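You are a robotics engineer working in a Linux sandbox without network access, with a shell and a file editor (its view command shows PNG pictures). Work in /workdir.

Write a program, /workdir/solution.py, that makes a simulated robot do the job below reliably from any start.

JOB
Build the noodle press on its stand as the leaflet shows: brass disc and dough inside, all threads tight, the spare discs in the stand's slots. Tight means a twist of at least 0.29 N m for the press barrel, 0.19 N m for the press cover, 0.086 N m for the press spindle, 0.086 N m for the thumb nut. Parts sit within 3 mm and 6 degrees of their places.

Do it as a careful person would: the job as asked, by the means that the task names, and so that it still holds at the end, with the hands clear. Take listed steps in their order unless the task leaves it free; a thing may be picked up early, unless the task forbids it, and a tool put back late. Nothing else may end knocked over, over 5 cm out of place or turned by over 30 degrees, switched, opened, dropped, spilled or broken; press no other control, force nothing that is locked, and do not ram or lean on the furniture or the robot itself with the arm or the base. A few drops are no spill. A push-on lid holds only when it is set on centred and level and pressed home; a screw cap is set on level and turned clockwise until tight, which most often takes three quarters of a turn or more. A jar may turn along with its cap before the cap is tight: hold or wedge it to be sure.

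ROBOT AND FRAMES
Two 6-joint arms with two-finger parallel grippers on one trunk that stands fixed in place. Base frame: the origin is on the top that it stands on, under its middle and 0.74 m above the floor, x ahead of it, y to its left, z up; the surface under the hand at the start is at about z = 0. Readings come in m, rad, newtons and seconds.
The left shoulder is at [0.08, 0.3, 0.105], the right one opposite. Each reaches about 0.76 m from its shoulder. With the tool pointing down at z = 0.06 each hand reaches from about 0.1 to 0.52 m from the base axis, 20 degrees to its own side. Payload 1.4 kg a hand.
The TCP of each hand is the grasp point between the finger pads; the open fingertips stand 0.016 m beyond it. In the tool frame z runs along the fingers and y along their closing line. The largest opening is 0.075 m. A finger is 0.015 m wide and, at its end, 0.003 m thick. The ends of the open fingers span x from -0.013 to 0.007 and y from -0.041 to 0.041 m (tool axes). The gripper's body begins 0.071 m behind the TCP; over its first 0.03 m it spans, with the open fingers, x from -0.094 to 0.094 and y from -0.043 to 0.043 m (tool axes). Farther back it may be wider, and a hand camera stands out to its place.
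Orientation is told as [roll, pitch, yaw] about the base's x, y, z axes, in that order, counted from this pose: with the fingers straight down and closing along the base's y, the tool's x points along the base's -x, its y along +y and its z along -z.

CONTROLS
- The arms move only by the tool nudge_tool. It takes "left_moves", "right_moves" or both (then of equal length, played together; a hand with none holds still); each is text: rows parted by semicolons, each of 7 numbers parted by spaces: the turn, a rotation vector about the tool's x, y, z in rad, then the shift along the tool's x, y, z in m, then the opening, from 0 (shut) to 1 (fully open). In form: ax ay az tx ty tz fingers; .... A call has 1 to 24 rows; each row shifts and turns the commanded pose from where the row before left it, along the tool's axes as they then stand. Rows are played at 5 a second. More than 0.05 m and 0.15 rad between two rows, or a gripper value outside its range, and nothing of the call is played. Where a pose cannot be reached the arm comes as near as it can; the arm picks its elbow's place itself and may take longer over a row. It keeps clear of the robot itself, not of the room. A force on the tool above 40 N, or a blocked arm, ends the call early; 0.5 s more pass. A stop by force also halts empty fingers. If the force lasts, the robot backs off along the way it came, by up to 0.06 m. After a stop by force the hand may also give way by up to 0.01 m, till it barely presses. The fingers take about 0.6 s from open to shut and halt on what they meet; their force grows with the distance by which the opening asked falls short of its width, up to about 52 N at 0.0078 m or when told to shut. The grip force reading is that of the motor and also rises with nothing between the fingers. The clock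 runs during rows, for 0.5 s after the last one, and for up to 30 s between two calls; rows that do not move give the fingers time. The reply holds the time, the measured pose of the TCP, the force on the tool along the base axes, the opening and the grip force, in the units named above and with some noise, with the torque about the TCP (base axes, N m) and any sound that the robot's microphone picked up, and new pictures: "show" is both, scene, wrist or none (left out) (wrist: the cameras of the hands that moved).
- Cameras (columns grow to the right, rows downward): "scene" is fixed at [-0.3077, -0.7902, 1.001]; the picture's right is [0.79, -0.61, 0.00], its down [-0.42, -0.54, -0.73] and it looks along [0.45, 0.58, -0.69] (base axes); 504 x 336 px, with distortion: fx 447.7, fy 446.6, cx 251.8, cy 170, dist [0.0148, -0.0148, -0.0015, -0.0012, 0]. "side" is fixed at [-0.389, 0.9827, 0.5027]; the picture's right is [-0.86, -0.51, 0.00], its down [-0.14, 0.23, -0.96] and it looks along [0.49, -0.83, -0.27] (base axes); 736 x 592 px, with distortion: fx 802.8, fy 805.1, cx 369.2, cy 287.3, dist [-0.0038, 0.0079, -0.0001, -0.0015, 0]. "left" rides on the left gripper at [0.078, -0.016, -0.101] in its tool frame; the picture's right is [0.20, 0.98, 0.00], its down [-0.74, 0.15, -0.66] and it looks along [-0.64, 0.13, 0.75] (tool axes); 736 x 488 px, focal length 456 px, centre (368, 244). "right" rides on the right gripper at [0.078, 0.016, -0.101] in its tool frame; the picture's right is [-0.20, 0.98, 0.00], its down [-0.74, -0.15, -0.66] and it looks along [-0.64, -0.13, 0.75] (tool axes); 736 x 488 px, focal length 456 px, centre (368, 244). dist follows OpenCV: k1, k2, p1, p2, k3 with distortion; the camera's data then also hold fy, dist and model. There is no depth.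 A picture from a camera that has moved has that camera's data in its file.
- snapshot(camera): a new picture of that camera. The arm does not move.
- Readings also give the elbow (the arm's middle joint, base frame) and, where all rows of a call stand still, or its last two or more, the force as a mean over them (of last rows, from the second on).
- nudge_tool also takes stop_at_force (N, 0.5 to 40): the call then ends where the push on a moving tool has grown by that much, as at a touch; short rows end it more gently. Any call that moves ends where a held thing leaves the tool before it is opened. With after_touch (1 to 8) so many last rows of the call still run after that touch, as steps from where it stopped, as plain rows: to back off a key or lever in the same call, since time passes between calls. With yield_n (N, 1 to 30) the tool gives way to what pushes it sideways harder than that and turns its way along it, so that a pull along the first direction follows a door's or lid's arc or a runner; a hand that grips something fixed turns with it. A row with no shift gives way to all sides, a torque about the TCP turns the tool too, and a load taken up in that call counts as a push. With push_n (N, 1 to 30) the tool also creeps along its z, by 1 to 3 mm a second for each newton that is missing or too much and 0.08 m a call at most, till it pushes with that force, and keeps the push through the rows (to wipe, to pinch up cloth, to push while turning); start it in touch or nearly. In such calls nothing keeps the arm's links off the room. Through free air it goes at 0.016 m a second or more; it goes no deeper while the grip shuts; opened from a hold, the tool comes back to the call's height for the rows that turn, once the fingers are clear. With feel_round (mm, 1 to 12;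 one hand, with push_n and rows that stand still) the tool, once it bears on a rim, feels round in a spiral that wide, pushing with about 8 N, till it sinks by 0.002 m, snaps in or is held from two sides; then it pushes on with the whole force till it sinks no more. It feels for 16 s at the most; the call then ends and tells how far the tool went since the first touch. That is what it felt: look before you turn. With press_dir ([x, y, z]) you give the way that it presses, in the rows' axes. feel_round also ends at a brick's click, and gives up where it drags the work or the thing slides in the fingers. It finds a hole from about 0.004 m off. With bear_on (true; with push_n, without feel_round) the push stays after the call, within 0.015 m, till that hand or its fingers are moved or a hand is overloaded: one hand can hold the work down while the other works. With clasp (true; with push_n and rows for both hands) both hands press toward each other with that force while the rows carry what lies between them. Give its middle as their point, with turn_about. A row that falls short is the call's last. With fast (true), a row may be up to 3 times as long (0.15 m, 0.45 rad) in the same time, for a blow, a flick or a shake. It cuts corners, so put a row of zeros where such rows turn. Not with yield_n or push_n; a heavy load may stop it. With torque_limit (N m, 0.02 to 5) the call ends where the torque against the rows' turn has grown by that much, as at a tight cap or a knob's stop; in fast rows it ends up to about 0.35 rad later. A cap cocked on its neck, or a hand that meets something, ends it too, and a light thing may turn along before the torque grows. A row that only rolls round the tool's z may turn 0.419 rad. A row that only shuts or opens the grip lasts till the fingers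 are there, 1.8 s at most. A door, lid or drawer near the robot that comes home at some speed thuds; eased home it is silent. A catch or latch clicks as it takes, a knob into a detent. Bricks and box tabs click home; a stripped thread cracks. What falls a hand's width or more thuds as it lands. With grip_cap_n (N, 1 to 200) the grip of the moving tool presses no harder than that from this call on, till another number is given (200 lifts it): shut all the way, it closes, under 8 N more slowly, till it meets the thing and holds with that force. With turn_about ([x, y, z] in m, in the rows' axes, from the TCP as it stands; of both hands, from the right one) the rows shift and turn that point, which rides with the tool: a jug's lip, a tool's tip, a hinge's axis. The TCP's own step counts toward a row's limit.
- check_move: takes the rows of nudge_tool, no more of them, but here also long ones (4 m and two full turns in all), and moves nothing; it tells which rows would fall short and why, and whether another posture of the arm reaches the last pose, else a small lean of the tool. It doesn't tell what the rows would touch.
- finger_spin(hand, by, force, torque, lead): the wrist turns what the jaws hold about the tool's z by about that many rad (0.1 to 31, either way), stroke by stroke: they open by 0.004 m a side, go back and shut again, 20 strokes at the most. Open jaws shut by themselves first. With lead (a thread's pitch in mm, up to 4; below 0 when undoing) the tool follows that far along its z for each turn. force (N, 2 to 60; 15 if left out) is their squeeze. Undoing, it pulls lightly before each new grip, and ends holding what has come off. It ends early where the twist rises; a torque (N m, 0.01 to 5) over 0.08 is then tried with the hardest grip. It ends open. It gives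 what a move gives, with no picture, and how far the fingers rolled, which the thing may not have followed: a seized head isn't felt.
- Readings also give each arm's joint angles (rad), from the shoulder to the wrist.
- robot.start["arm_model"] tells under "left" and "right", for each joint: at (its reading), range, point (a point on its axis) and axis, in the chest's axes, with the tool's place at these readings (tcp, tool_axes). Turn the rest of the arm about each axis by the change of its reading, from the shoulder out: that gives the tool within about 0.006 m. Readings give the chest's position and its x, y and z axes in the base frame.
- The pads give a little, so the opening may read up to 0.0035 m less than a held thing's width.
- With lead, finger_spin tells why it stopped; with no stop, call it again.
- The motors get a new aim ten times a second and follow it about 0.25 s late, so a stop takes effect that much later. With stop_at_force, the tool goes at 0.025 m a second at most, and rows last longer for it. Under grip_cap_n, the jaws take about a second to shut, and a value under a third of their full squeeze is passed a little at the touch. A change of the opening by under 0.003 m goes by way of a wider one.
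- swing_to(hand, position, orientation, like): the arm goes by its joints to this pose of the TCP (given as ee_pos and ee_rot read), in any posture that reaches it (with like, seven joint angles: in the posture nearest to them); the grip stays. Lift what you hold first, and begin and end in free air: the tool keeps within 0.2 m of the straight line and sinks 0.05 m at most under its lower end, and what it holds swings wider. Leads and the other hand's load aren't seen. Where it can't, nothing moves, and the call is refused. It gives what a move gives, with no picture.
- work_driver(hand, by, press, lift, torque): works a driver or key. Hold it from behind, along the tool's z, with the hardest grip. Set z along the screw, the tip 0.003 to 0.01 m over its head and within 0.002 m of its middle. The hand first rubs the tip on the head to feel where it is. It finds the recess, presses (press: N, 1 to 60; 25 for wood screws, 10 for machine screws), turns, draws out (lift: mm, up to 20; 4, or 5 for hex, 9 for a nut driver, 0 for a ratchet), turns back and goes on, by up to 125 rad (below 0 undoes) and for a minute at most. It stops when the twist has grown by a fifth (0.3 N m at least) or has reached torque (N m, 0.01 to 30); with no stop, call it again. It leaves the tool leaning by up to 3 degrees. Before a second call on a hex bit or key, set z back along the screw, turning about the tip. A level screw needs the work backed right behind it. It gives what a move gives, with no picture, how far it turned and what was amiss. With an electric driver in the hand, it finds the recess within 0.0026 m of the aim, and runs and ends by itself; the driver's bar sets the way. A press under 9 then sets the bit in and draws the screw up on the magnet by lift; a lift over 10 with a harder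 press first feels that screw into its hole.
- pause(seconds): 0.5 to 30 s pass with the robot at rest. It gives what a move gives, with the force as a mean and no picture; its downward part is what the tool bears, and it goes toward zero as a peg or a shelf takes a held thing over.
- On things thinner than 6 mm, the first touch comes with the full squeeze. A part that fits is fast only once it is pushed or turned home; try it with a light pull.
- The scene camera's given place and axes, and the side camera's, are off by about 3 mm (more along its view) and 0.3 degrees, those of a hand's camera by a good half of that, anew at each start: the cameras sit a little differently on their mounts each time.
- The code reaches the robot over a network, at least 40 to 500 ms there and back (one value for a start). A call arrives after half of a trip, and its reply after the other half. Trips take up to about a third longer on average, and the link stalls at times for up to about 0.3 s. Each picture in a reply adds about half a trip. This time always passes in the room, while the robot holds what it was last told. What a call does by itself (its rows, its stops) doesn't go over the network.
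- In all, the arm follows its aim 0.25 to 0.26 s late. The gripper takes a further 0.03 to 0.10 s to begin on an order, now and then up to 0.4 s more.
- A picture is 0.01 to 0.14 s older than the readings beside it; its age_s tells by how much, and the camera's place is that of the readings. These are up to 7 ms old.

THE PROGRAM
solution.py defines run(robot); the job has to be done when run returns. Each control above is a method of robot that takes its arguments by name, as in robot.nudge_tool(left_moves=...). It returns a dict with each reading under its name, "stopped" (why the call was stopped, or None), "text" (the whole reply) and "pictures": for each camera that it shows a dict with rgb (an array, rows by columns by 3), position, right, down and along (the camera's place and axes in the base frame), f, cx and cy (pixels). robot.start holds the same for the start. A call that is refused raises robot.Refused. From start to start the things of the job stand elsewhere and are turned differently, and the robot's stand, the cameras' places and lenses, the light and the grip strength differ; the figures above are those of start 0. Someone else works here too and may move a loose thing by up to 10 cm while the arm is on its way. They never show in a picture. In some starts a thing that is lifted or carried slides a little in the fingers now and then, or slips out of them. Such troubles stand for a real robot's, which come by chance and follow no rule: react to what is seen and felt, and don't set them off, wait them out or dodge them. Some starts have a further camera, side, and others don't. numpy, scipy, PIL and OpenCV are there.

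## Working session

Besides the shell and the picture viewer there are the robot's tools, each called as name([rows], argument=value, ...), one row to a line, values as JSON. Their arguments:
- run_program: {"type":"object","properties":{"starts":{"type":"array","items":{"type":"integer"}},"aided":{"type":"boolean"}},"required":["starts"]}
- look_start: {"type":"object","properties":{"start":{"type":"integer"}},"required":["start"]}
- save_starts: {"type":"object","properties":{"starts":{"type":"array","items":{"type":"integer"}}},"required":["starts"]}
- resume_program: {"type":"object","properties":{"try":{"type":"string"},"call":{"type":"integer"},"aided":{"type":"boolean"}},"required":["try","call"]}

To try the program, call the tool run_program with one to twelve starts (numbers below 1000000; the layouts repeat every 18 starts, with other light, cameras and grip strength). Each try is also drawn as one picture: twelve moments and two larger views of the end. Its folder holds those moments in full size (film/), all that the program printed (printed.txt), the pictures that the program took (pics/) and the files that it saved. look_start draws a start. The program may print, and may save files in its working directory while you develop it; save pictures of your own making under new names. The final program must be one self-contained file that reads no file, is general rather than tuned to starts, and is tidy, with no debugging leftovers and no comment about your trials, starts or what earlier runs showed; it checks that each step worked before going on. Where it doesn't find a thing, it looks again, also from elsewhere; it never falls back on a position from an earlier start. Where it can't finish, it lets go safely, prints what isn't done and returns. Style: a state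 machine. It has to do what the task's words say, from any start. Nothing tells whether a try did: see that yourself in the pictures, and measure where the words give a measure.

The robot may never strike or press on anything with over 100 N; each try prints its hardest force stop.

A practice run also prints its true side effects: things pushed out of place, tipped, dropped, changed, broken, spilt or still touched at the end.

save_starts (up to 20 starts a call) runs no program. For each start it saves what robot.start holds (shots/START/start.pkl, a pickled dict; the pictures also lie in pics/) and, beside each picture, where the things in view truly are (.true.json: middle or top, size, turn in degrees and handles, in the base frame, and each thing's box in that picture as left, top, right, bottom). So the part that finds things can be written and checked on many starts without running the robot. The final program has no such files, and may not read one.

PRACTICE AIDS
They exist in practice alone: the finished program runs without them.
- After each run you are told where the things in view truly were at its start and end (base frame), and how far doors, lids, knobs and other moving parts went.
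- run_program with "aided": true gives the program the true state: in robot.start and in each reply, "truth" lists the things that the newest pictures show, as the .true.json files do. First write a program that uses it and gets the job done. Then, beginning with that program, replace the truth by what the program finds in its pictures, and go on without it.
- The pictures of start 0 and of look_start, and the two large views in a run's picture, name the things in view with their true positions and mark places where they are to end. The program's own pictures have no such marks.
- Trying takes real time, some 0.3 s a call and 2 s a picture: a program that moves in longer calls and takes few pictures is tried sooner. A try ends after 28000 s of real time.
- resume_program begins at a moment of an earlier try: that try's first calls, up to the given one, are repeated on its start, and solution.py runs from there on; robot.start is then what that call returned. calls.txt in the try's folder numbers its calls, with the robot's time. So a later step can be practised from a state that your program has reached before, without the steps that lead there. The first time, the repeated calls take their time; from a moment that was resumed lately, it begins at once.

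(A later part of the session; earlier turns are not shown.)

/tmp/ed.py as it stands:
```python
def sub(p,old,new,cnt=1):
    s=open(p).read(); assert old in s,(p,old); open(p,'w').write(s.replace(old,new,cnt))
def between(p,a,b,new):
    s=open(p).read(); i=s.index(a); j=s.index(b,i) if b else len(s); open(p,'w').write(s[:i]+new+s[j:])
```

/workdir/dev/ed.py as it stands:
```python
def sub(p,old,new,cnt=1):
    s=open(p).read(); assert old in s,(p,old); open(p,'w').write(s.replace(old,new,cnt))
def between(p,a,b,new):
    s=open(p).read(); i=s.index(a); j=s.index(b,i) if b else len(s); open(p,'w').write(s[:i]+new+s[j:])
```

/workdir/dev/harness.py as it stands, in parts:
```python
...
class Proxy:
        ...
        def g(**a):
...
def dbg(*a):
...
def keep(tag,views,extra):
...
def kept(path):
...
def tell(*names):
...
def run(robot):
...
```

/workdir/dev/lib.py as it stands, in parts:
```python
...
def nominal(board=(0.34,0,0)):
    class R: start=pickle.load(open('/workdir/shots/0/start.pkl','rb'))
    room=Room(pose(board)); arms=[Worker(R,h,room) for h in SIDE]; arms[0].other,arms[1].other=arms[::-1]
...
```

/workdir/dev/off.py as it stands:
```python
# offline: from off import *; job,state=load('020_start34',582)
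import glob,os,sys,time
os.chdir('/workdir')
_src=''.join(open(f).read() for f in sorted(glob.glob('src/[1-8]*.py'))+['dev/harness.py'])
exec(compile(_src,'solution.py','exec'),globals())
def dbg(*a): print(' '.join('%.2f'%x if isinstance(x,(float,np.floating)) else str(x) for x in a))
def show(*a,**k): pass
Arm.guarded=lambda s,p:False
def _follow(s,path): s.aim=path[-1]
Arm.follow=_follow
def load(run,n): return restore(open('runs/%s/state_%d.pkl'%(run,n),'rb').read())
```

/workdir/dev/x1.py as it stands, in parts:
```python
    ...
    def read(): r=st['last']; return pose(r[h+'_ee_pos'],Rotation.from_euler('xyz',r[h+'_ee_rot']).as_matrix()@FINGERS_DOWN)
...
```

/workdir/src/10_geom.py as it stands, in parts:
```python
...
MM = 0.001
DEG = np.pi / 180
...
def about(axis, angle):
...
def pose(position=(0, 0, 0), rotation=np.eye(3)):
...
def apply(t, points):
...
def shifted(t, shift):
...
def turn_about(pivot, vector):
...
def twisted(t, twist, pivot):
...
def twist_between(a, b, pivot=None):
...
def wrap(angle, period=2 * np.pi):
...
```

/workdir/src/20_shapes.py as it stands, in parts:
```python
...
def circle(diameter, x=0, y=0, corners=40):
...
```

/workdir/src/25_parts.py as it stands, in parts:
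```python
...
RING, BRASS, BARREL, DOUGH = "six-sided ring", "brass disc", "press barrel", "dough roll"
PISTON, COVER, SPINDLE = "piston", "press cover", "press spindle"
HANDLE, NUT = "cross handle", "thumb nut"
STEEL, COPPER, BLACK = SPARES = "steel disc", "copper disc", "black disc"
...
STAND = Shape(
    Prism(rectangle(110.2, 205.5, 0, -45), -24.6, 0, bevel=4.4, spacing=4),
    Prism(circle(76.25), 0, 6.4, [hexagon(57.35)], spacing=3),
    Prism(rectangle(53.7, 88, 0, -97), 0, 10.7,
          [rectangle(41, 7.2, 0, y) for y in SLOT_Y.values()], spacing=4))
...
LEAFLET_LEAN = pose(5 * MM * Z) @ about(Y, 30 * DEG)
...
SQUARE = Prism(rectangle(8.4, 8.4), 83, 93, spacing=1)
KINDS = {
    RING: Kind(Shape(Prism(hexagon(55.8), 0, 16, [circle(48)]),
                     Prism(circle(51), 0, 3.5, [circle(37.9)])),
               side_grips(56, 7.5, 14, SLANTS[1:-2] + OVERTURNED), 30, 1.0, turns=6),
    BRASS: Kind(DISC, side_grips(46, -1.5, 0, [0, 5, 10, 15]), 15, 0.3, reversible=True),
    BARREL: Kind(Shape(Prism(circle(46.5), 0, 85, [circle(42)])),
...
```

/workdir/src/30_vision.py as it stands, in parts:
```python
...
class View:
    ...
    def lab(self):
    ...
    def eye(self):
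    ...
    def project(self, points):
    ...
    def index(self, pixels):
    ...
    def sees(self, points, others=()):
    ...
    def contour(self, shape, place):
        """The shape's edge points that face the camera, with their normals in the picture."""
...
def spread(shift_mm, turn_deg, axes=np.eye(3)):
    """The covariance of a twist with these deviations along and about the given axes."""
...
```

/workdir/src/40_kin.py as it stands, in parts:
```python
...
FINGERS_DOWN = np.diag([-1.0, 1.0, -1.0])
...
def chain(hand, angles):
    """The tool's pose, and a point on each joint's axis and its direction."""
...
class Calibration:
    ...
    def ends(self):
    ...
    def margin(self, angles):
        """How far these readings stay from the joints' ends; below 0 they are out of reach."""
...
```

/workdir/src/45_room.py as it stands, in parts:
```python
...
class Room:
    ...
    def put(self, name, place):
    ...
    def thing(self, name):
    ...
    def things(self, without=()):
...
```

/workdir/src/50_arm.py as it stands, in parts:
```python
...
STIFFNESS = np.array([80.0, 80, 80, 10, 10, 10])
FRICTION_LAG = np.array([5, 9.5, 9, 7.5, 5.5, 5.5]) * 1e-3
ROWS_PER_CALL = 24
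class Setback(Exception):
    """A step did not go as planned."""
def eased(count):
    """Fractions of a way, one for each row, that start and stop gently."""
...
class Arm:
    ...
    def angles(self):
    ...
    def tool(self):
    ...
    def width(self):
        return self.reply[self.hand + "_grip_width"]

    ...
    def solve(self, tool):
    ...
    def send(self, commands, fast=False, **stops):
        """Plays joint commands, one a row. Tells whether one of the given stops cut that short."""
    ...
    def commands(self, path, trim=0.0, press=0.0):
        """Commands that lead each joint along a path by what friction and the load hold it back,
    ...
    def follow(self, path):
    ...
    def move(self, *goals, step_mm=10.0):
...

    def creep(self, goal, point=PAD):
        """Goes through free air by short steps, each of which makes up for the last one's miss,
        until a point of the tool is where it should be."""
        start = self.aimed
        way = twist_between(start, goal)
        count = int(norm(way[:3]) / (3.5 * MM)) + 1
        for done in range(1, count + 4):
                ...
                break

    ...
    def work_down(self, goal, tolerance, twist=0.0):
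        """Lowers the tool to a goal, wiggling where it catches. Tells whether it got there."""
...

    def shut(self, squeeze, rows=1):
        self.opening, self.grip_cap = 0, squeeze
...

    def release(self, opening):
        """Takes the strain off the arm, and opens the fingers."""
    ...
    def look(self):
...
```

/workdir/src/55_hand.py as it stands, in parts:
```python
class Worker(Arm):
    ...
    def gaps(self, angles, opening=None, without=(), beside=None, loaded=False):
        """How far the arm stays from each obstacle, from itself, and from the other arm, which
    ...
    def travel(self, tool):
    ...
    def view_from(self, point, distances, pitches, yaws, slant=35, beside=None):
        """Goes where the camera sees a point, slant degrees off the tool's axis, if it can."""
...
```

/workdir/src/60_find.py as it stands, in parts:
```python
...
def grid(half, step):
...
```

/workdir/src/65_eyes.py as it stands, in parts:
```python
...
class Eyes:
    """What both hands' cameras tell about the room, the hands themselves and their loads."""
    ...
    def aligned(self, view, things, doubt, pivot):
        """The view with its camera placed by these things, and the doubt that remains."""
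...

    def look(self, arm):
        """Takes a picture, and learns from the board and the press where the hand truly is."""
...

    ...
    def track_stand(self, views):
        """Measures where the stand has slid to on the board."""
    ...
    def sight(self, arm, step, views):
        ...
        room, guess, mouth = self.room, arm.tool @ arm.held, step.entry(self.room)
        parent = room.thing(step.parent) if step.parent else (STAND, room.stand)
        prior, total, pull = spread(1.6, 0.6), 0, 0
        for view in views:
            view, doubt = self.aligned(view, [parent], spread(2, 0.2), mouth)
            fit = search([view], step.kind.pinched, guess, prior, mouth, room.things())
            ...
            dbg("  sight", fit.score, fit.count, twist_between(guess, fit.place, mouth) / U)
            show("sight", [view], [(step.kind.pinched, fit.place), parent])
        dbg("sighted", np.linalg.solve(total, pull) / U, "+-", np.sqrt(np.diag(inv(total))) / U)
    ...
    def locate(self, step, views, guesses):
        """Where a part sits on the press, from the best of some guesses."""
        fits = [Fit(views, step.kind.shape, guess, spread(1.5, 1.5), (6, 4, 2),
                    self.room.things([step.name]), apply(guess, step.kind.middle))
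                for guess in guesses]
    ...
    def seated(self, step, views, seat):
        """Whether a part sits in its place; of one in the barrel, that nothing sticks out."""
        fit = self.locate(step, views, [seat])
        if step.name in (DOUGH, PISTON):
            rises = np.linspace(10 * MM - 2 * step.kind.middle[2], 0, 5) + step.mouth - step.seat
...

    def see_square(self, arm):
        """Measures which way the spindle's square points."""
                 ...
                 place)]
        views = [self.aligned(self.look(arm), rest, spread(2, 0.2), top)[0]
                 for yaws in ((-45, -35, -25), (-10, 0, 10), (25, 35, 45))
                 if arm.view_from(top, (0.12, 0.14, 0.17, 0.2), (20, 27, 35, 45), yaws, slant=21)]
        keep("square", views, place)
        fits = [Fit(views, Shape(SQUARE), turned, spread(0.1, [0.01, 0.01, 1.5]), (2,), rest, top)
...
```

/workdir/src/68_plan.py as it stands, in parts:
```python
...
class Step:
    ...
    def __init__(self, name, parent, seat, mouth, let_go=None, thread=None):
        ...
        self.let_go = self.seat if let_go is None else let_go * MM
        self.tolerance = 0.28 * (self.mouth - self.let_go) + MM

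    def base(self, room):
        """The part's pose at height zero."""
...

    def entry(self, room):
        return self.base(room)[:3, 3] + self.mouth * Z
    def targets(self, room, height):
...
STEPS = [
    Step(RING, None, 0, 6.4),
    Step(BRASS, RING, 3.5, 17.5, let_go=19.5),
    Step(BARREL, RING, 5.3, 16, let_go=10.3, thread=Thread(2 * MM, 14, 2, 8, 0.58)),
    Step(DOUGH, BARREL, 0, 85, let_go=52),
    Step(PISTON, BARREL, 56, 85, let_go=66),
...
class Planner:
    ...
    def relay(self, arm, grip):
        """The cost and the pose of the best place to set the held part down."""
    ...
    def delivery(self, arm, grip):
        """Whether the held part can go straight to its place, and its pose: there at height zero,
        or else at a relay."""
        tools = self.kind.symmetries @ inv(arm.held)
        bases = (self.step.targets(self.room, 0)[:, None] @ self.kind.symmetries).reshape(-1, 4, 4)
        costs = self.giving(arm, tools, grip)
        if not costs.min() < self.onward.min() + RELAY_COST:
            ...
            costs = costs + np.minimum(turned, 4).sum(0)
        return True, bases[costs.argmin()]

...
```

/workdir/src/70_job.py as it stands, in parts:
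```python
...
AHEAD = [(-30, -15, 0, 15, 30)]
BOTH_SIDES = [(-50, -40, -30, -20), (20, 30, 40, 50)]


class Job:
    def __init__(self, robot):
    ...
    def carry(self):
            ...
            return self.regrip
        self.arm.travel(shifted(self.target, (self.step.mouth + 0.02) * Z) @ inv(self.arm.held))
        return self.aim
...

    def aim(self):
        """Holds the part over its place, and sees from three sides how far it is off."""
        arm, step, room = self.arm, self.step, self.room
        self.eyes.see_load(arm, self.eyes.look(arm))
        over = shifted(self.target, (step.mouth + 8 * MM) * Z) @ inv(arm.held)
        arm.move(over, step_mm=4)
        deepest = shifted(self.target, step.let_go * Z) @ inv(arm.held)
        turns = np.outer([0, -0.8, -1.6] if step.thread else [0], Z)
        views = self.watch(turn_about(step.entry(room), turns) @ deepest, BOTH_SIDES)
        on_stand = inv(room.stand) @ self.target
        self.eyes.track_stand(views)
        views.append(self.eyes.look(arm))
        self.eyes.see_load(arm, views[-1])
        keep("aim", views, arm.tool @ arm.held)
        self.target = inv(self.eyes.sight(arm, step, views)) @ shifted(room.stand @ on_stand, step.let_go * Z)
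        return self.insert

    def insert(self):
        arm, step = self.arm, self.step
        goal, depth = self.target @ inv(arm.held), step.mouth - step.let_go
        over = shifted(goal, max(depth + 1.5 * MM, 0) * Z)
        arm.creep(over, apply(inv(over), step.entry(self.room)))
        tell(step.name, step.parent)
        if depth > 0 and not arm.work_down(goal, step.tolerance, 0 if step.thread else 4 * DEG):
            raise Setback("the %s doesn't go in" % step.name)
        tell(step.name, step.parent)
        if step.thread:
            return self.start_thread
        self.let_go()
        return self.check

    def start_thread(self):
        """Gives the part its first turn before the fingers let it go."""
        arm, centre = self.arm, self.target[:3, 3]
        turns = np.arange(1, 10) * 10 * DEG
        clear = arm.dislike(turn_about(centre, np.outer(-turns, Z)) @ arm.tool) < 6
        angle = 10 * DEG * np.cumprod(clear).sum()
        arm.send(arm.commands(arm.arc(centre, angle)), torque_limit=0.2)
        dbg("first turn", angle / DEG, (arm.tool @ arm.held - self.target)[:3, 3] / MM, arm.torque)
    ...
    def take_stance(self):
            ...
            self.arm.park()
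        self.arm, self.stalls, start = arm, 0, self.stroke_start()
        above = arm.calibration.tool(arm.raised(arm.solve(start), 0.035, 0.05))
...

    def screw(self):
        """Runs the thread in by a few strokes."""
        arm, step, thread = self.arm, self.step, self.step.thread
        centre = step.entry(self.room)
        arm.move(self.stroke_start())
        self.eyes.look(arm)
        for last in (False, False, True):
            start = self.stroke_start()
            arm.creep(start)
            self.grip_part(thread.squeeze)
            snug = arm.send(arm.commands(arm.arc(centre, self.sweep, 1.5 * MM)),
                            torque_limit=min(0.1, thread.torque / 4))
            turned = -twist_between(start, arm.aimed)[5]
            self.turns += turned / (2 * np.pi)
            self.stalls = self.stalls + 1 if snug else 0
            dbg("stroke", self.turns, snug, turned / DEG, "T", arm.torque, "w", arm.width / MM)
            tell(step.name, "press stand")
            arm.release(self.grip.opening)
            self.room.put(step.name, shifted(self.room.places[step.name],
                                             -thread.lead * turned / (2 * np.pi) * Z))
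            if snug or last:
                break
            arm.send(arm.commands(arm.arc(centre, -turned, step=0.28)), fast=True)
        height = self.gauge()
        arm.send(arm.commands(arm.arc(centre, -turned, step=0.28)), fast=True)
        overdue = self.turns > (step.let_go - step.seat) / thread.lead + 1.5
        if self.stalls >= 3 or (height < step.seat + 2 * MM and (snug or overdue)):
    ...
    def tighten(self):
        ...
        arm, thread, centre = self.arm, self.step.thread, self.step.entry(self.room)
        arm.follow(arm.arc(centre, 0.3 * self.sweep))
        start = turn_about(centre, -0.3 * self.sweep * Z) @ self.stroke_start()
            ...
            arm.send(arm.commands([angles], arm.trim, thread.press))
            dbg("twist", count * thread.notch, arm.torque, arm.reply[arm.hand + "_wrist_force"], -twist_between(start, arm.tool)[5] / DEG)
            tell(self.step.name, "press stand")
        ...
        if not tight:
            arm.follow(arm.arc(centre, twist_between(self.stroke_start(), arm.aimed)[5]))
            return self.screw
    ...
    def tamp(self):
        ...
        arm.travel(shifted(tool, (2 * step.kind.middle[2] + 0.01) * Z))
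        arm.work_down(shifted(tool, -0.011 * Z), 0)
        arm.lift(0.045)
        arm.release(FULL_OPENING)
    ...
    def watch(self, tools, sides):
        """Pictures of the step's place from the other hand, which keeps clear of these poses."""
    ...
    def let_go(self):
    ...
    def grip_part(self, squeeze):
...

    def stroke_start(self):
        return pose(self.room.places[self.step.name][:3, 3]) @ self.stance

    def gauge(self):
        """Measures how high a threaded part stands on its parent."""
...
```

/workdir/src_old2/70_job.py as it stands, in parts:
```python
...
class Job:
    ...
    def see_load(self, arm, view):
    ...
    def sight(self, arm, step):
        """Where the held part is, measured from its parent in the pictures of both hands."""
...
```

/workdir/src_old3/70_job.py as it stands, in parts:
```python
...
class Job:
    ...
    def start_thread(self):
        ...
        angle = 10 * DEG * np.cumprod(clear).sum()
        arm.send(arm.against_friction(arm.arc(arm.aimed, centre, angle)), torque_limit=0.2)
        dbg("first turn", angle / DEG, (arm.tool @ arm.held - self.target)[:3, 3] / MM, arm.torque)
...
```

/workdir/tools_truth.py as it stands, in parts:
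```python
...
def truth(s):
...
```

```bash
cd /workdir && cat > /tmp/e4.py <<'EOF'
import sys; sys.path.insert(0,'dev')
from ed import *
p='src/50_arm.py'
sub(p,'[5, 9.5, 9, 7.5, 5.5, 5.5]','[5, 9, 9, 6.5, 5, 4.5]')
between(p,'    def creep(','    def shut(','''    def creep(self, goal):
        """Goes through free air by short steps, each of which makes up for some of the miss."""
        start = self.aimed
        way = twist_between(start, goal)
        for share in np.linspace(0, 1, int(norm(way[:3]) / (2.6 * MM)) + 2)[1:]:
            trim = self.trim + 0.5 * (self.aim - self.calibration.angles(self.tool))
            self.send(self.commands([self.solve(twisted(start, share * way, start[:3, 3]))], trim))
            dbg("  creep", share, twist_between(self.aimed, self.tool, (self.tool @ self.held)[:3, 3] if self.load else None) / U, self.trim * 1e3)

    def lower(self, goal):
        """Sinks by short steps to just under a goal, or until something bears the tool. Tells how
        high over the goal it ends."""
        height = (self.aimed - goal)[2, 3]
        while -2 * MM < (self.tool - goal)[2, 3] < height + 5.5 * MM:
            height -= 2.5 * MM
            self.send(self.commands([self.solve(shifted(goal, height * Z))], self.trim))
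        dbg("  lowered", height / MM, twist_between(goal, self.tool, (goal @ self.held)[:3, 3]) / U)
        return (self.tool - goal)[2, 3]

    def arc(self, start, centre, angle, sink=0.0, step=0.14):
        """Joint angles that turn the tool clockwise about an upright axis."""
        twists = np.outer(eased(int(abs(angle) / step + 2.5)), np.r_[-sink * Z, -angle * Z])
        return self.solve(twisted(start, twists, centre))

''')
p='src/70_job.py'
between(p,'    def aim(self','    def start_thread(','''    def aim(self):
        """Holds the part over its place, and sees from three sides how far it is off."""
        arm, step, room = self.arm, self.step, self.room
        self.eyes.see_load(arm, self.eyes.look(arm))
        goal = self.target @ inv(arm.held)
        arm.move(shifted(goal, (step.depth + 8 * MM) * Z), step_mm=4)
        turns = np.outer([0, -0.8, -1.6] if step.thread else [0], Z)
        views = self.watch(turn_about(step.entry(room), turns) @ goal, BOTH_SIDES)
        on_stand = inv(room.stand) @ self.target
        self.eyes.track_stand(views)
        views.append(self.eyes.look(arm))
        self.eyes.see_load(arm, views[-1])
        keep("aim", views, arm.tool @ arm.held)
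        self.target = inv(self.eyes.sight(arm, step, views)) @ room.stand @ on_stand
        return self.insert

    def insert(self):
        """Lowers the part into its place. Where it lands on the rim, it tries again close by."""
        arm, step = self.arm, self.step
        for nudge in NUDGES:
            target = twisted(self.target, nudge, self.target[:3, 3])
            goal = target @ inv(arm.held)
            arm.move(shifted(goal, (step.depth + 11 * MM) * Z), step_mm=5)
            arm.creep(shifted(goal, max(step.depth + MM, 0) * Z))
            tell(step.name, step.parent)
            if (arm.lower(goal) < step.tolerance if step.depth > 0
                    else norm((arm.tool @ arm.held - self.target)[:2, 3]) < 0.8 * MM):
                break
        else:
            raise Setback("the %s doesn't go in" % step.name)
        tell(step.name, step.parent)
        self.target = target
        if step.thread:
            return self.start_thread
        self.let_go()
        return self.check

''')
sub(p,'''        self.arm.travel(shifted(self.target, (self.step.mouth + 0.02) * Z)''','''        self.arm.travel(shifted(self.target, (self.step.depth + 0.02) * Z)''')
sub(p,'BOTH_SIDES = [(-50, -40, -30, -20), (20, 30, 40, 50)]\n','''BOTH_SIDES = [(-50, -40, -30, -20), (20, 30, 40, 50)]
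NUDGES = [size * np.array([np.cos(2.4 * i) * MM, np.sin(2.4 * i) * MM, 0, 0, 0, (-1) ** i * DEG])
          for i, size in enumerate((0, 0, 1, 1, 1, 1.8, 1.8, 1.8))]
''')
sub(p,'arm.arc(centre, angle)','arm.arc(arm.aimed, centre, angle)')
between(p,'    def screw(self','        overdue =','''    def screw(self):
        """Runs the thread in by a few strokes."""
        arm, step, thread = self.arm, self.step, self.step.thread
        centre = step.entry(self.room)
        arm.move(self.stroke_pose(0))
        self.eyes.look(arm)
        for last in (False, False, True):
            self.grip_part(thread.squeeze)
            snug = arm.send(arm.commands(arm.arc(self.stroke_pose(0), centre, self.sweep, 1.5 * MM)),
                            torque_limit=min(0.1, thread.torque / 4))
            turned = -twist_between(self.stroke_pose(0), arm.aimed)[5]
            self.turns += turned / (2 * np.pi)
            self.stalls = self.stalls + 1 if snug else 0
            dbg("stroke", self.turns, snug, turned / DEG, "T", arm.torque, "w", arm.width / MM)
            tell(step.name, "press stand")
            arm.release(self.grip.opening)
            self.room.put(step.name, shifted(self.room.places[step.name],
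                                             -thread.lead * turned / (2 * np.pi) * Z))
            height = self.gauge() if snug or last else None
            back = arm.arc(self.stroke_pose(turned), centre, -turned, step=0.28)
            arm.send(arm.commands(back), fast=True)
            if snug:
                break
''')
between(p,'        arm.follow(arm.arc(centre, 0.3','            dbg("twist"','''        start = 0.3 * self.sweep
        arm.follow(arm.arc(self.stroke_pose(0), centre, start))
        self.grip_part(45)
        for count in range(1, 21):
            turned = start + count * thread.notch * DEG
            arm.send(arm.commands([arm.solve(self.stroke_pose(turned))], press=thread.press))
''')
sub(p,'-twist_between(start, arm.tool)[5] / DEG)','-twist_between(self.stroke_pose(start), arm.tool)[5] / DEG)')
sub(p,'arm.follow(arm.arc(centre, twist_between(self.stroke_start(), arm.aimed)[5]))','arm.follow(arm.arc(self.stroke_pose(turned), centre, -turned))')
sub(p,'arm, 0, self.stroke_start()','arm, 0, self.stroke_pose(0)')
sub(p,'''    def stroke_start(self):
        return pose(self.room.places[self.step.name][:3, 3]) @ self.stance''','''    def stroke_pose(self, turned):
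        return pose(self.room.places[self.step.name][:3, 3]) @ about(Z, -turned) @ self.stance''')
sub(p,'''        arm.work_down(shifted(tool, -0.011 * Z), 0)
''','''        arm.lower(shifted(tool, -0.011 * Z))
''')
p='src/68_plan.py'
sub(p,'''        self.tolerance = 0.28 * (self.mouth - self.let_go) + MM
''','''        self.depth = self.mouth - self.let_go
        self.tolerance = 0.28 * self.depth + MM
''')
sub(p,'''        bases = (self.step.targets(self.room, 0)[:, None] @ self.kind.symmetries).reshape(-1, 4, 4)
''','''        targets = self.step.targets(self.room, self.step.let_go)[:, None] @ self.kind.symmetries
''')
sub(p,'return True, bases[costs.argmin()]','return True, targets.reshape(-1, 4, 4)[costs.argmin()]')
sub(p,'''and its pose: there at height zero,
        or else at a relay."""''','''and its pose there or at a relay."""''')
EOF
python3 /tmp/e4.py; cat dev/tools_truth.py 2>/dev/null || cat tools_truth.py; cat dev/s1.py | head -20; grep -E "locate brass|TRUTH ss disc|seated" runs/022_start{34,27}/log.txt | cut -c1-150
```

```text
import json,glob,pickle
def truth(s):
    T={}
    for f in glob.glob(f'shots/{s}/pics/*.true.json'):
        for t in json.load(open(f))['things']:
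            T[(t['name'],tuple(t['centre']))]=t
    return list(T.values())
from lib import *
import tools_truth
os.chdir('/workdir')
for s in range(18):
    T={t['name']:t for t in tools_truth.truth(s)}
    b=np.array(T[BRASS]['centre'][:2])-[.01,.165]
    print(s,b,' | '.join('%s %.2f %.2f %d t%d'%(n.split()[-1][:4],*T[n]['centre'][:2],T[n]['foot_top_z'][0]*1e3,T[n]['tilt']) if n in T else '-' for n in (RING,BARREL,DOUGH,PISTON,COVER,NUT)))
runs/022_start34/log.txt: 120   183 seated [ 0.86  0.66  0.    0.03 -0.23 -0.15]
runs/022_start34/log.txt: 152   232   TRUTH ss disc [381 -75  56  59] yaw -90 tilt 0 ed ring [380 -74  38  54] yaw -30 tilt 0
runs/022_start34/log.txt: 152   232   TRUTH ss disc [381 -75  56  59] yaw -90 tilt 0 ed ring [380 -74  38  54] yaw -30 tilt 0
runs/022_start34/log.txt: 157   237 locate brass disc 0.35 60 [-1.15  2.65  6.56] [-0.75 -0.16] yaw 0.14 [0.35] [60]
runs/022_start34/log.txt: 157   237   TRUTH ss disc [380 -74  41  43] yaw -90 tilt 0
runs/022_start34/log.txt: 157   237 seated [-1.16  2.65  3.06  0.16 -0.75  0.06]
runs/022_start34/log.txt: 184   285 locate brass disc 0.38 45 [0.83 1.57 3.58] [-0.04 -0.38] yaw 0.09 [0.38] [45]
runs/022_start34/log.txt: 184   285   TRUTH ss disc [380 -74  41  43] yaw -90 tilt 0
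runs/022_start34/log.txt: 184   285 seated [ 0.83  1.56  0.08  0.38 -0.05  0.01]
runs/022_start27/log.txt: 124   164 seated [ 0.53  0.54 -0.18 -0.19 -0.19 -0.15]
runs/022_start27/log.txt: 158   206   TRUTH ss disc [330 -75  59  61] yaw -105 tilt 0 ed ring [329 -76  38  54] yaw -30 tilt 0
runs/022_start27/log.txt: 158   206   TRUTH ss disc [330 -75  59  61] yaw -105 tilt 0 ed ring [329 -76  38  54] yaw -30 tilt 0
runs/022_start27/log.txt: 163   210 locate brass disc 0.57 67 [-3.03 -2.38  5.34] [-2.   -0.03] yaw 0.07 [0.57] [67]
runs/022_start27/log.txt: 163   210   TRUTH ss disc [329 -76  41  43] yaw -105 tilt 0
runs/022_start27/log.txt: 163   210 seated [-3.06 -2.38  1.83  0.02 -2.   -0.03]
runs/022_start27/log.txt: 190   253 locate brass disc 0.32 71 [ 0.01 -0.18  2.43] [0.29 0.36] yaw 0.13 [0.32] [71]
runs/022_start27/log.txt: 190   253   TRUTH ss disc [330 -76  41  43] yaw -105 tilt 0
runs/022_start27/log.txt: 190   253 seated [ 0.01 -0.17 -1.07 -0.37  0.28  0.03]
```

```bash
cd /workdir/dev && cat > k1.py <<'EOF'
from off import *
def crop(v,c,rad,items,n=240):
    r=rad*v.focal[0]/norm(c-v.eye); sc=n/2/r; u=v.project(c)
    M=np.array([[sc,0,n/2-sc*u[0]],[0,sc,n/2-sc*u[1]]]); im=cv2.warpAffine(np.ascontiguousarray(v.rgb[:,:,::-1]),M,(n,n),flags=cv2.INTER_CUBIC)
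    for k,(s,p) in enumerate(items[:1]):
        q,_=v.contour(s,p); q=q[v.sees(q,items[:k]+items[k+1:])]
        for w in v.project(q)*sc+M[:,2]: cv2.circle(im,(int(round(w[0])),int(round(w[1]))),1,(0,255,0),-1)
    return np.ascontiguousarray(im[::-1,::-1])
def sheet(ims,cols):
    ims=ims+[0*ims[0]]*(-len(ims)%cols); cv2.imwrite('v/a.png',np.vstack([np.hstack(ims[i:i+cols]) for i in range(0,len(ims),cols)]))
if __name__=='__main__':
  ims=[]
  for f in sorted(glob.glob('runs/%s/k_%s_*.pkl'%(sys.argv[1],sys.argv[2]))):
    V,seat,job,T=kept(f)
    if sys.argv[3] in job.step.name:
        ims+=[crop(v,apply(seat,job.step.kind.middle),0.045,[(job.step.kind.shape,seat)]+job.room.things([job.step.name]),200) for v in V]
  sheet(ims[:24],6)
EOF
python3 k1.py '022_*' check brass
```

```text
(no output)
```

View /workdir/v/a.png

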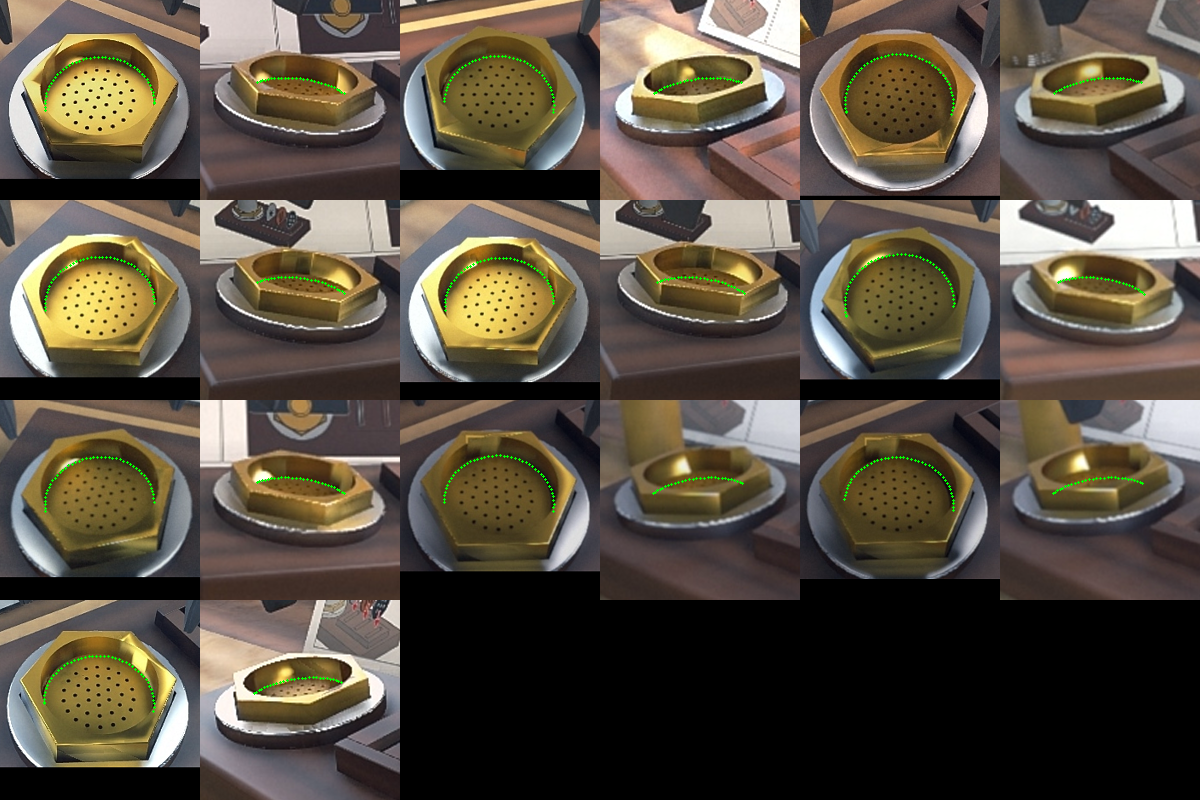

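```bash
cd /workdir/dev && cat > k2.py <<'EOF'
from k1 import *
for f in sorted(glob.glob('runs/022*/k_check_*.pkl')):
    V,seat,job,T=kept(f)
    if job.step.name!=BRASS: continue
    import off; d=off.dbg; off.dbg=lambda *a:0
    v=job.eyes.aligned(V[0],[job.room.thing(RING)],spread(2,0.2),seat[:3,3])[0]; off.dbg=d
    top=seat[:3,3]+2*MM*Z
    light=v.lab[...,0]; around=cv2.morphologyEx(light,cv2.MORPH_CLOSE,np.ones((7,7),np.uint8))
    dark=(light==cv2.erode(light,np.ones((5,5),np.uint8)))&(light<0.85*around)
    rays=v.rays(np.argwhere(dark)[:,::-1]); P=v.eye+rays*((top-v.eye)[2]/rays[:,2:])-top; P=P[norm(P,axis=1)<0.0185][:,:2]
    c=P.mean(0); r=np.sort(norm(P-c,axis=1))*1e3
    print(f[9:17],len(P),c*1e3,r[[0,1,6,7,18,19,27,-1]] if len(r)>28 else r, 'contrast',np.median((light/around)[v.index(v.project(np.c_[P,0*P[:,0]]+top))]).round(2))
EOF
python3 k2.py; awk '$1>=140 && $1<=157' ../runs/022_start34/log.txt | grep -E "cal|align|sight|stand" | cut -c1-140
```

```text
start18/ 37 [-0.2   0.65] [ 0.1   4.89  5.16  9.81 10.25 14.81 14.97 15.2 ] contrast 0.12
start19/ 37 [ 0.5  -0.32] [ 0.06  4.91  5.11  9.77 10.12 14.78 14.98 15.19] contrast 0.21
start21/ 41 [-1.31  0.36] [ 1.96  3.4   6.83  8.15 11.7  13.14 15.01 17.14] contrast 0.19
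start27/ 38 [-0.24 -0.48] [ 0.49  4.62  5.45  9.55 10.59 14.51 14.99 17.89] contrast 0.3
start27/ 39 [ 0.2  -0.82] [ 1.16  4.    6.09  8.92 11.09 13.94 14.83 17.87] contrast 0.27
start28/ 37 [0.53 0.26] [ 0.12  4.92  5.08  9.82 10.19 14.79 14.99 15.2 ] contrast 0.26
start31/ 41 [-0.99 -0.25] [ 2.02  3.62  6.78  8.15 11.8  13.29 14.88 17.37] contrast 0.44
start34/ 37 [0.21 0.79] [ 0.16  4.84  5.13  9.81 10.09 14.66 14.87 15.14] contrast 0.31
start34/ 37 [-0.19  0.95] [ 0.21  4.87  5.12  9.76 10.18 14.84 14.96 15.13] contrast 0.28
start47/ 39 [ 0.38 -0.2 ] [ 0.43  4.59  5.25  9.65 10.32 12.23 14.91 18.86] contrast 0.12
 141   213 cal left 0.51 687 [-1.68  0.43  0.16 -0.1  -0.34 -0.02]
 145   221 cal right 0.47 783 [-0.31  0.11  0.71  0.05  0.09  0.03]
 148   226 cal right 0.37 784 [-0.6   0.07  0.06  0.14  0.09  0.14]
 148   226   aligned 0.65 106 [ 0.44 -0.06 -0.46 -0.01  0.    0.01]
 148   226   aligned 0.43 101 [-0.05 -0.25 -0.   -0.1  -0.1  -0.19]
 148   226 stand 0.39 1361 [-0.09  0.2   0.   -0.   -0.   -0.01] was [40. 25.]
 148   226   TRUTH s stand [ 380 -120   12   49] yaw -90 tilt 0
 149   226 cal left 0.52 653 [-1.04  0.9   0.02 -0.03 -0.25  0.05]
 149   226   aligned 0.46 165 [ 1.9   0.49 -0.5   0.01  0.11  0.09]
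 149   226   sight 0.38 120 [-4.36 -1.74  0.27  0.7   0.09  0.04]
 149   226   aligned 0.39 163 [ 0.03 -1.34 -0.58  0.13 -0.19 -0.07]
 149   226   sight 0.46 120 [-0.17 -0.61 -0.27  0.17  0.2  -0.01]
 149   226   aligned 0.45 136 [ 0.45  0.61  0.5  -0.09  0.26 -0.17]
 149   226   sight 0.64 87 [-0.57 -0.53 -0.37  0.13 -0.17 -0.07]
 149   226 sighted [-0.64 -0.94 -0.72  0.22 -0.17  0.03] +- [0.31 0.23 0.26 0.39 0.37 0.66]
 156   237 cal left 0.51 711 [-1.32  1.17  0.15  0.06 -0.25  0.18]
 157   237 cal right 0.38 786 [-0.36 -0.71 -2.13 -0.22  0.35  0.3 ]
 157   237   aligned 0.38 103 [ 0.14  0.4   1.26  0.25 -0.3  -0.15]
 157   237 stand 0.38 679 [ 0.26  0.12  0.   -0.   -0.   -0.18] was [40. 25.]
 157   237   TRUTH s stand [ 380 -120   12   49] yaw -90 tilt 0
```

```bash
cd /workdir && cat > /tmp/e5.py <<'EOF'
import sys; sys.path.insert(0,'dev')
from ed import *
p='src/65_eyes.py'
sub('src/68_plan.py','    def entry(self','''    def bearer(self, room):
        return room.thing(self.parent) if self.parent else (STAND, room.stand)

    def entry(self''')
sub(p,'''        parent = room.thing(step.parent) if step.parent else (STAND, room.stand)
''','')
sub(p,'view, doubt = self.aligned(view, [parent], spread(2, 0.2), mouth)','view, doubt = self.from_parent(view, step)')
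sub(p,'fit.place), parent])','fit.place), step.bearer(room)])')
sub(p,'    def look(self, arm):','''    def from_parent(self, view, step):
        return self.aligned(view, [step.bearer(self.room)], spread(2, 0.2), step.entry(self.room))

    def look(self, arm):''')
sub(p,'''some guesses."""
''','''some guesses."""
        views = [self.from_parent(view, step)[0] for view in views]
''')
sub(p,'''        fit = self.locate(step, views, [seat])
''','''        if step.name == BRASS:
            return holes_in_place(self.from_parent(views[0], step)[0], apply(seat, 2 * MM * Z)) >= 27
        fit = self.locate(step, views, [seat])
''')
s=open('src/60_find.py').read()+'''def holes_in_place(view, centre):
    """How many of the brass disc's 37 holes, on circles 5 mm apart, lie level round a centre."""
    light = view.lab[..., 0]
    around = cv2.morphologyEx(light, cv2.MORPH_CLOSE, np.ones((7, 7), np.uint8))
    dark = (light == cv2.erode(light, np.ones((5, 5), np.uint8))) & (light < 0.85 * around)
    rays = view.rays(np.argwhere(dark)[:, ::-1])
    holes = view.eye - centre + rays * (centre - view.eye)[2] / rays[:, 2:]
    holes = holes[norm(holes, axis=1) < 18 * MM]
    radii = norm(holes - grid(1.6 * MM, 0.2 * MM)[:, None], axis=2)
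    dbg("holes", (np.abs(wrap(radii, 5 * MM)) < 0.4 * MM).sum(1).max())
    return (np.abs(wrap(radii, 5 * MM)) < 0.4 * MM).sum(1).max()


'''
open('src/60_find.py','w').write(s)
EOF
python3 /tmp/e5.py; cat > dev/mock.py <<'EOF'
# dry run of the whole state machine with a kinematic robot and no vision: mock.py "layouts" seed
import off,sys
from off import *
sys.path.insert(0,'/workdir'); import tools_truth
class Fake:
    class Refused(Exception): pass
    def __init__(s):
        s.start=pickle.load(open('shots/0/start.pkl','rb')); s.r=dict(s.start); s.t=0; s.n=0; s.job=None
    def nudge_tool(s,grip_cap_n=None,fast=False,torque_limit=None,**m):
        (k,rows),=m.items(); h=k.split('_')[0]; arm=[a for a in s.job.arms if a.hand==h][0]; job=s.job
        rows=rows.split(';'); assert len(rows)<=24; s.t+=0.2*len(rows)+0.8; s.n+=1
        t=chain(h,arm.aim)[0]; s.r=dict(s.r); s.r[h+'_ee_pos']=t[:3,3]; s.r[h+'_ee_rot']=Rotation.from_matrix(t[:3,:3]@FINGERS_DOWN).as_euler('xyz')
        s.r[h+'_grip_width']=arm.opening or (job.grip.width if job.grip else 0); s.r[h+'_torque']=[0,0,1]; s.r['text']=''
        s.r['stopped']='torque' if torque_limit and job.placed and job.turns>(job.step.let_go-job.step.seat)/job.step.thread.lead-0.3 else None
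        return s.r
def dry(lay,seed,verbose=False):
    rng=np.random.default_rng(seed*100+lay); T={t['name']:t for t in tools_truth.truth(lay)}; out=[]
    board=pose(np.array(T[BRASS]['centre'])*[1,1,0]-[.01,.165,0]); R=Fake(); job=R.job=Job(R)
    def log(*a):
        if verbose: print(*a)
        if a[0]=='grasp': out.append('%s%d/%.0f'%(a[1][0],a[5],a[7]))
        if a[0]=='stroke' and isinstance(a[2],str): out.append('S%s%d,%d/%.0f'%(a[2][0],a[4],a[5],a[1]))
        if a[0]=='SETBACK': out.append('!!'+str(a[1]))
    off.dbg=log; off.tell=off.keep=lambda *a:0
    def mark(j,st):
        if st.__name__=='find' and not j.setbacks: out.append('|'+j.step.name.split()[-1][:3])
    off.mark=mark; off.print=lambda *a:0
    job.room=Room(board); job.eyes=E=Eyes(job.room,job.arms)
    for a in job.arms: a.room=job.room; a.calibration.values[:6]=rng.normal(0,0.025,6); a.aim=a.solve(a.parked); a.send([a.aim])
    def seek():
        job.room.leaflets=[board@pose([0.15,rng.uniform(-.08,.08),0])@LEAFLET_LEAN]
        for n in list(job.room.lost):
            t=T[n]; job.room.put(n,pose(t['centre'])@about(Z,t['yaw']*DEG)@about(X,t['tilt']*DEG)@pose(-KINDS[n].middle))
    def square(arm):
        place=job.room.places[SPINDLE]; top=apply(place,SQUARE.high*Z)
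        out.append('sq%d'%len(E.square_views(arm,top))); job.room.put(SPINDLE,place@about(Z,rng.uniform(0,1.57)))
    w=job.watch
    def watch(tools,sides):
        v=w(tools,sides)
        if len(v)<len(sides): out.append('W%d'%len(v))
        return v
    job.watch=watch
    E.seek_lost=seek; E.look=E.refit=E.track_stand=lambda *a:None; E.see_load=E.seated=lambda *a:1; E.sight=lambda *a:np.eye(4); E.see_square=square
    E.locate=lambda st,v,g:type('F',(),dict(place=g[0],score=.5,merit=.5))
    t=time.time(); job.run(job.choose_step)
    print(lay,len(job.room.mounted),' '.join(out),'%.0fs cpu%.0f'%(R.t,time.time()-t),flush=True)
if __name__=='__main__':
    for lay in eval(sys.argv[1]): dry(lay,int(sys.argv[2]),len(sys.argv)>3)
EOF
python3 - <<'EOF'
import sys; sys.path.insert(0,'dev')
from ed import *
p='src/65_eyes.py'
between(p,'        views = [self.aligned(self.look(arm), rest','        keep("square"','''        views = [self.aligned(view, rest, spread(2, 0.2), top)[0]
                 for view in self.square_views(arm, top)]
''')
sub(p,'    def see_square(self','''    def square_views(self, arm, top):
        return [self.look(arm) for yaws in ((-45, -35, -25), (-10, 0, 10), (25, 35, 45))
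                if arm.view_from(top, (0.12, 0.14, 0.17, 0.2), (20, 27, 35, 45), yaws, slant=21)]

    def see_square(self''')
EOF
cd dev; (python3 mock.py "[0,3,9]" 0 & python3 mock.py "[1,10,17]" 0; wait) 2>&1 | tail -20
```

```text
    for lay in eval(sys.argv[1]): dry(lay,int(sys.argv[2]),len(sys.argv)>3)
                                  ~~~^^^^^^^^^^^^^^^^^^^^^^^^^^^^^^^^^^^^^^
  File "/workdir/dev/mock.py", line 29, in dry
    for a in job.arms: a.room=job.room; a.calibration.values[:6]=rng.normal(0,0.025,6); a.aim=a.solve(a.parked); a.send([a.aim])
                                                                                                                 ~~~~~~^^^^^^^^^
  File "solution.py", line 2139, in send_
    if 'STATE' in globals(): job,state=restore(base64.b64decode(STATE))
                                                  ^^^^
AttributeError: 'NoneType' object has no attribute 'n'
Traceback (most recent call last):
  File "/workdir/dev/mock.py", line 48, in <module>
    for lay in eval(sys.argv[1]): dry(lay,int(sys.argv[2]),len(sys.argv)>3)
                                  ~~~^^^^^^^^^^^^^^^^^^^^^^^^^^^^^^^^^^^^^^
  File "/workdir/dev/mock.py", line 29, in dry
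    for a in job.arms: a.room=job.room; a.calibration.values[:6]=rng.normal(0,0.025,6); a.aim=a.solve(a.parked); a.send([a.aim])
                                                                                                                 ~~~~~~^^^^^^^^^
  File "solution.py", line 2139, in send_
    if 'STATE' in globals(): job,state=restore(base64.b64decode(STATE))
                                                  ^^^^
AttributeError: 'NoneType' object has no attribute 'n'
```

```bash
cd /workdir/dev && sed -i 's/^Arm.follow=_follow/_follow0=Arm.follow; Arm.follow=_follow/; s/exec(compile(_src,.solution.py.,/open("\/tmp\/off_src.py","w").write(_src); exec(compile(_src,"\/tmp\/off_src.py",/' off.py && sed -i 's/^class Fake:/Arm.send=off._send; Arm.follow=off._follow0\nclass Fake:/' mock.py && export OMP_NUM_THREADS=1 OPENBLAS_NUM_THREADS=1 && (python3 mock.py "[0,3,9]" 0 & sleep 2; python3 mock.py "[1,10,17]" 0; wait) 2>&1 | tail -20 | cut -c1-900
```

```text
1 9 |rin l14/2 |dis l15/1 |bar l22/0 Sl29,130/2 |rol l29/1 |pis r37/1 |cov l22/1 Sl37,130/2 |spi r45/0 Sl52,110/3 |han sq3 r45/2 |nut l37/1 Sl52,110/3 |dis !!no hand can take the steel disc !!no hand can take the steel disc !!no hand can take the steel disc !!no hand can take the steel disc !!no hand can take the steel disc !!no hand can take the steel disc !!no hand can take the steel disc !!no hand can take the steel disc !!no hand can take the steel disc 1013s cpu25
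10 9 |rin r0/2 |dis r15/1 |bar r15/0 Sr22,140/2 |rol r22/1 |pis r37/1 |cov r22/1 Sr29,119/2 |spi r37/0 Sr59,110/3 |han sq3 r37/2 |nut r37/1 Sr59,119/3 |dis !!no hand can take the steel disc !!no hand can take the steel disc !!no hand can take the steel disc !!no hand can take the steel disc !!no hand can take the steel disc !!no hand can take the steel disc !!no hand can take the steel disc !!no hand can take the steel disc !!no hand can take the steel disc 992s cpu20
0 12 |rin l15/1 |dis r15/1 |bar l22/0 Sr22,140/2 |rol r22/1 |pis l29/1 |cov l41/4 W1 Sr29,119/2 |spi r37/0 Sl59,110/3 |han sq3 r0/7 r45/3 |nut r8/5 r37/1 Sr59,110/3 |dis r30/1 |dis r15/1 |dis r30/0 1192s cpu51
17 3 |rin l21/1 |dis r15/1 |bar r15/0 Sr22,130/2 |rol !!no hand can take the dough roll !!no hand can take the dough roll !!no hand can take the dough roll !!no hand can take the dough roll !!no hand can take the dough roll !!no hand can take the dough roll !!no hand can take the dough roll !!no hand can take the dough roll !!no hand can take the dough roll 253s cpu36
3 8 |rin r7/1 |dis l4/2 |bar l15/0 Sr30,140/2 |rol r30/1 |pis l22/1 |cov r22/2 Sr37,140/2 |spi r29/0 Sr59,119/2 |han sq3 r0/6 r37/2 |nut r37/4 !!no clear way for the right arm r37/4 !!no clear way for the right arm r37/4 !!no clear way for the right arm r37/4 !!no clear way for the right arm r37/4 !!no clear way for the right arm r37/4 !!no clear way for the right arm r37/4 !!no clear way for the right arm r37/4 !!no clear way for the right arm r37/4 !!no clear way for the right arm 797s cpu64
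9 8 |rin r37/1 |dis r15/1 |bar l22/0 Sr22,140/2 |rol r22/1 |pis l29/1 |cov r21/2 Sr29,140/2 |spi r37/0 Sl59,110/3 |han sq3 r0/7 r45/3 |nut !!no hand can take the thumb nut !!no hand can take the thumb nut !!no hand can take the thumb nut !!no hand can take the thumb nut !!no hand can take the thumb nut !!no hand can take the thumb nut !!no hand can take the thumb nut !!no hand can take the thumb nut !!no hand can take the thumb nut 798s cpu251
```

```bash
cd /workdir/dev && cat > m2.py <<'EOF'
from mock import *
def setup(lay,upto,yaw=0):
    T={t['name']:t for t in tools_truth.truth(lay)}
    board=pose(np.array(T[BRASS]['centre'])*[1,1,0]-[.01,.165,0]); R=Fake(); job=R.job=Job(R); room=job.room=Room(board)
    for a in job.arms: a.room=room; a.aim=a.solve(a.parked); a.send([a.aim])
    L=T['noodle press leaflet']; room.leaflets=[pose([L['centre'][0]-0.105,L['centre'][1],0])@LEAFLET_LEAN]
    for n in list(room.lost): t=T[n]; room.put(n,pose(t['centre'])@about(Z,t['yaw']*DEG)@about(X,t['tilt']*DEG)@pose(-KINDS[n].middle))
    for st in STEPS:
        if st.name==upto: break
        room.put(st.name,shifted(st.base(room),st.seat*Z)@about(Z,yaw*DEG*(st.name==HANDLE))); room.mounted.append(st.name)
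    job.step=st; return job
def why(arm,tool,opening,without):
    room=arm.room; names=['board','stand']+[n for n in room.places if n not in without]+['leaflet']*len(room.leaflets)+['pole','platter','table','self','guard','other']
    a=arm.calibration.angles(tool); g=arm.gaps(a,opening,without)
    return 'm%.2f '%arm.calibration.margin(a)+' '.join('%s %.0f'%(names[i][-9:],g[i]*1e3) for i in np.argsort(g)[:3])
if __name__=='__main__':
  for lay in (1,10,3):
    for yaw in (0,45,90,135):
        job=setup(lay,STEEL,yaw); arm=job.arms[1]; st=job.step; o=[]
        for t in st.targets(job.room,st.let_go)[0]@st.kind.tools[0]:
            p=np.arctan2(t[0,2],-t[2,2])/DEG
            if t[1,1]>0 and 20<p<70: o.append('%2.0f: %s'%(p,why(arm,t,8*MM,[STEEL])))
        print(lay,yaw,' | '.join(sorted(o)))
EOF
python3 m2.py
```

```text
Traceback (most recent call last):
  File "/workdir/dev/m2.py", line 19, in <module>
    job=setup(lay,STEEL,yaw); arm=job.arms[1]; st=job.step; o=[]
  File "/workdir/dev/m2.py", line 6, in setup
    L=T['noodle press leaflet']; room.leaflets=[pose([L['centre'][0]-0.105,L['centre'][1],0])@LEAFLET_LEAN]
      ~^^^^^^^^^^^^^^^^^^^^^^^^
KeyError: 'noodle press leaflet'
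```

```bash
cd /workdir && ls runs/020_start34/film | head -20; python3 - <<'EOF'
import cv2,numpy as np
a=cv2.imread('start0/pics/000_side.png'); print(a.shape)
cv2.imwrite('v/a.png',cv2.resize(a,None,fx=1.5,fy=1.5,interpolation=cv2.INTER_CUBIC))
EOF
```

```text
00_0s.png
01_33s.png
02_76s.png
03_137s.png
04_193s.png
05_272s.png
06_342s.png
07_470s.png
08_643s.png
09_797s.png
10_937s.png
11_1083s.png
(592, 736, 3)
```

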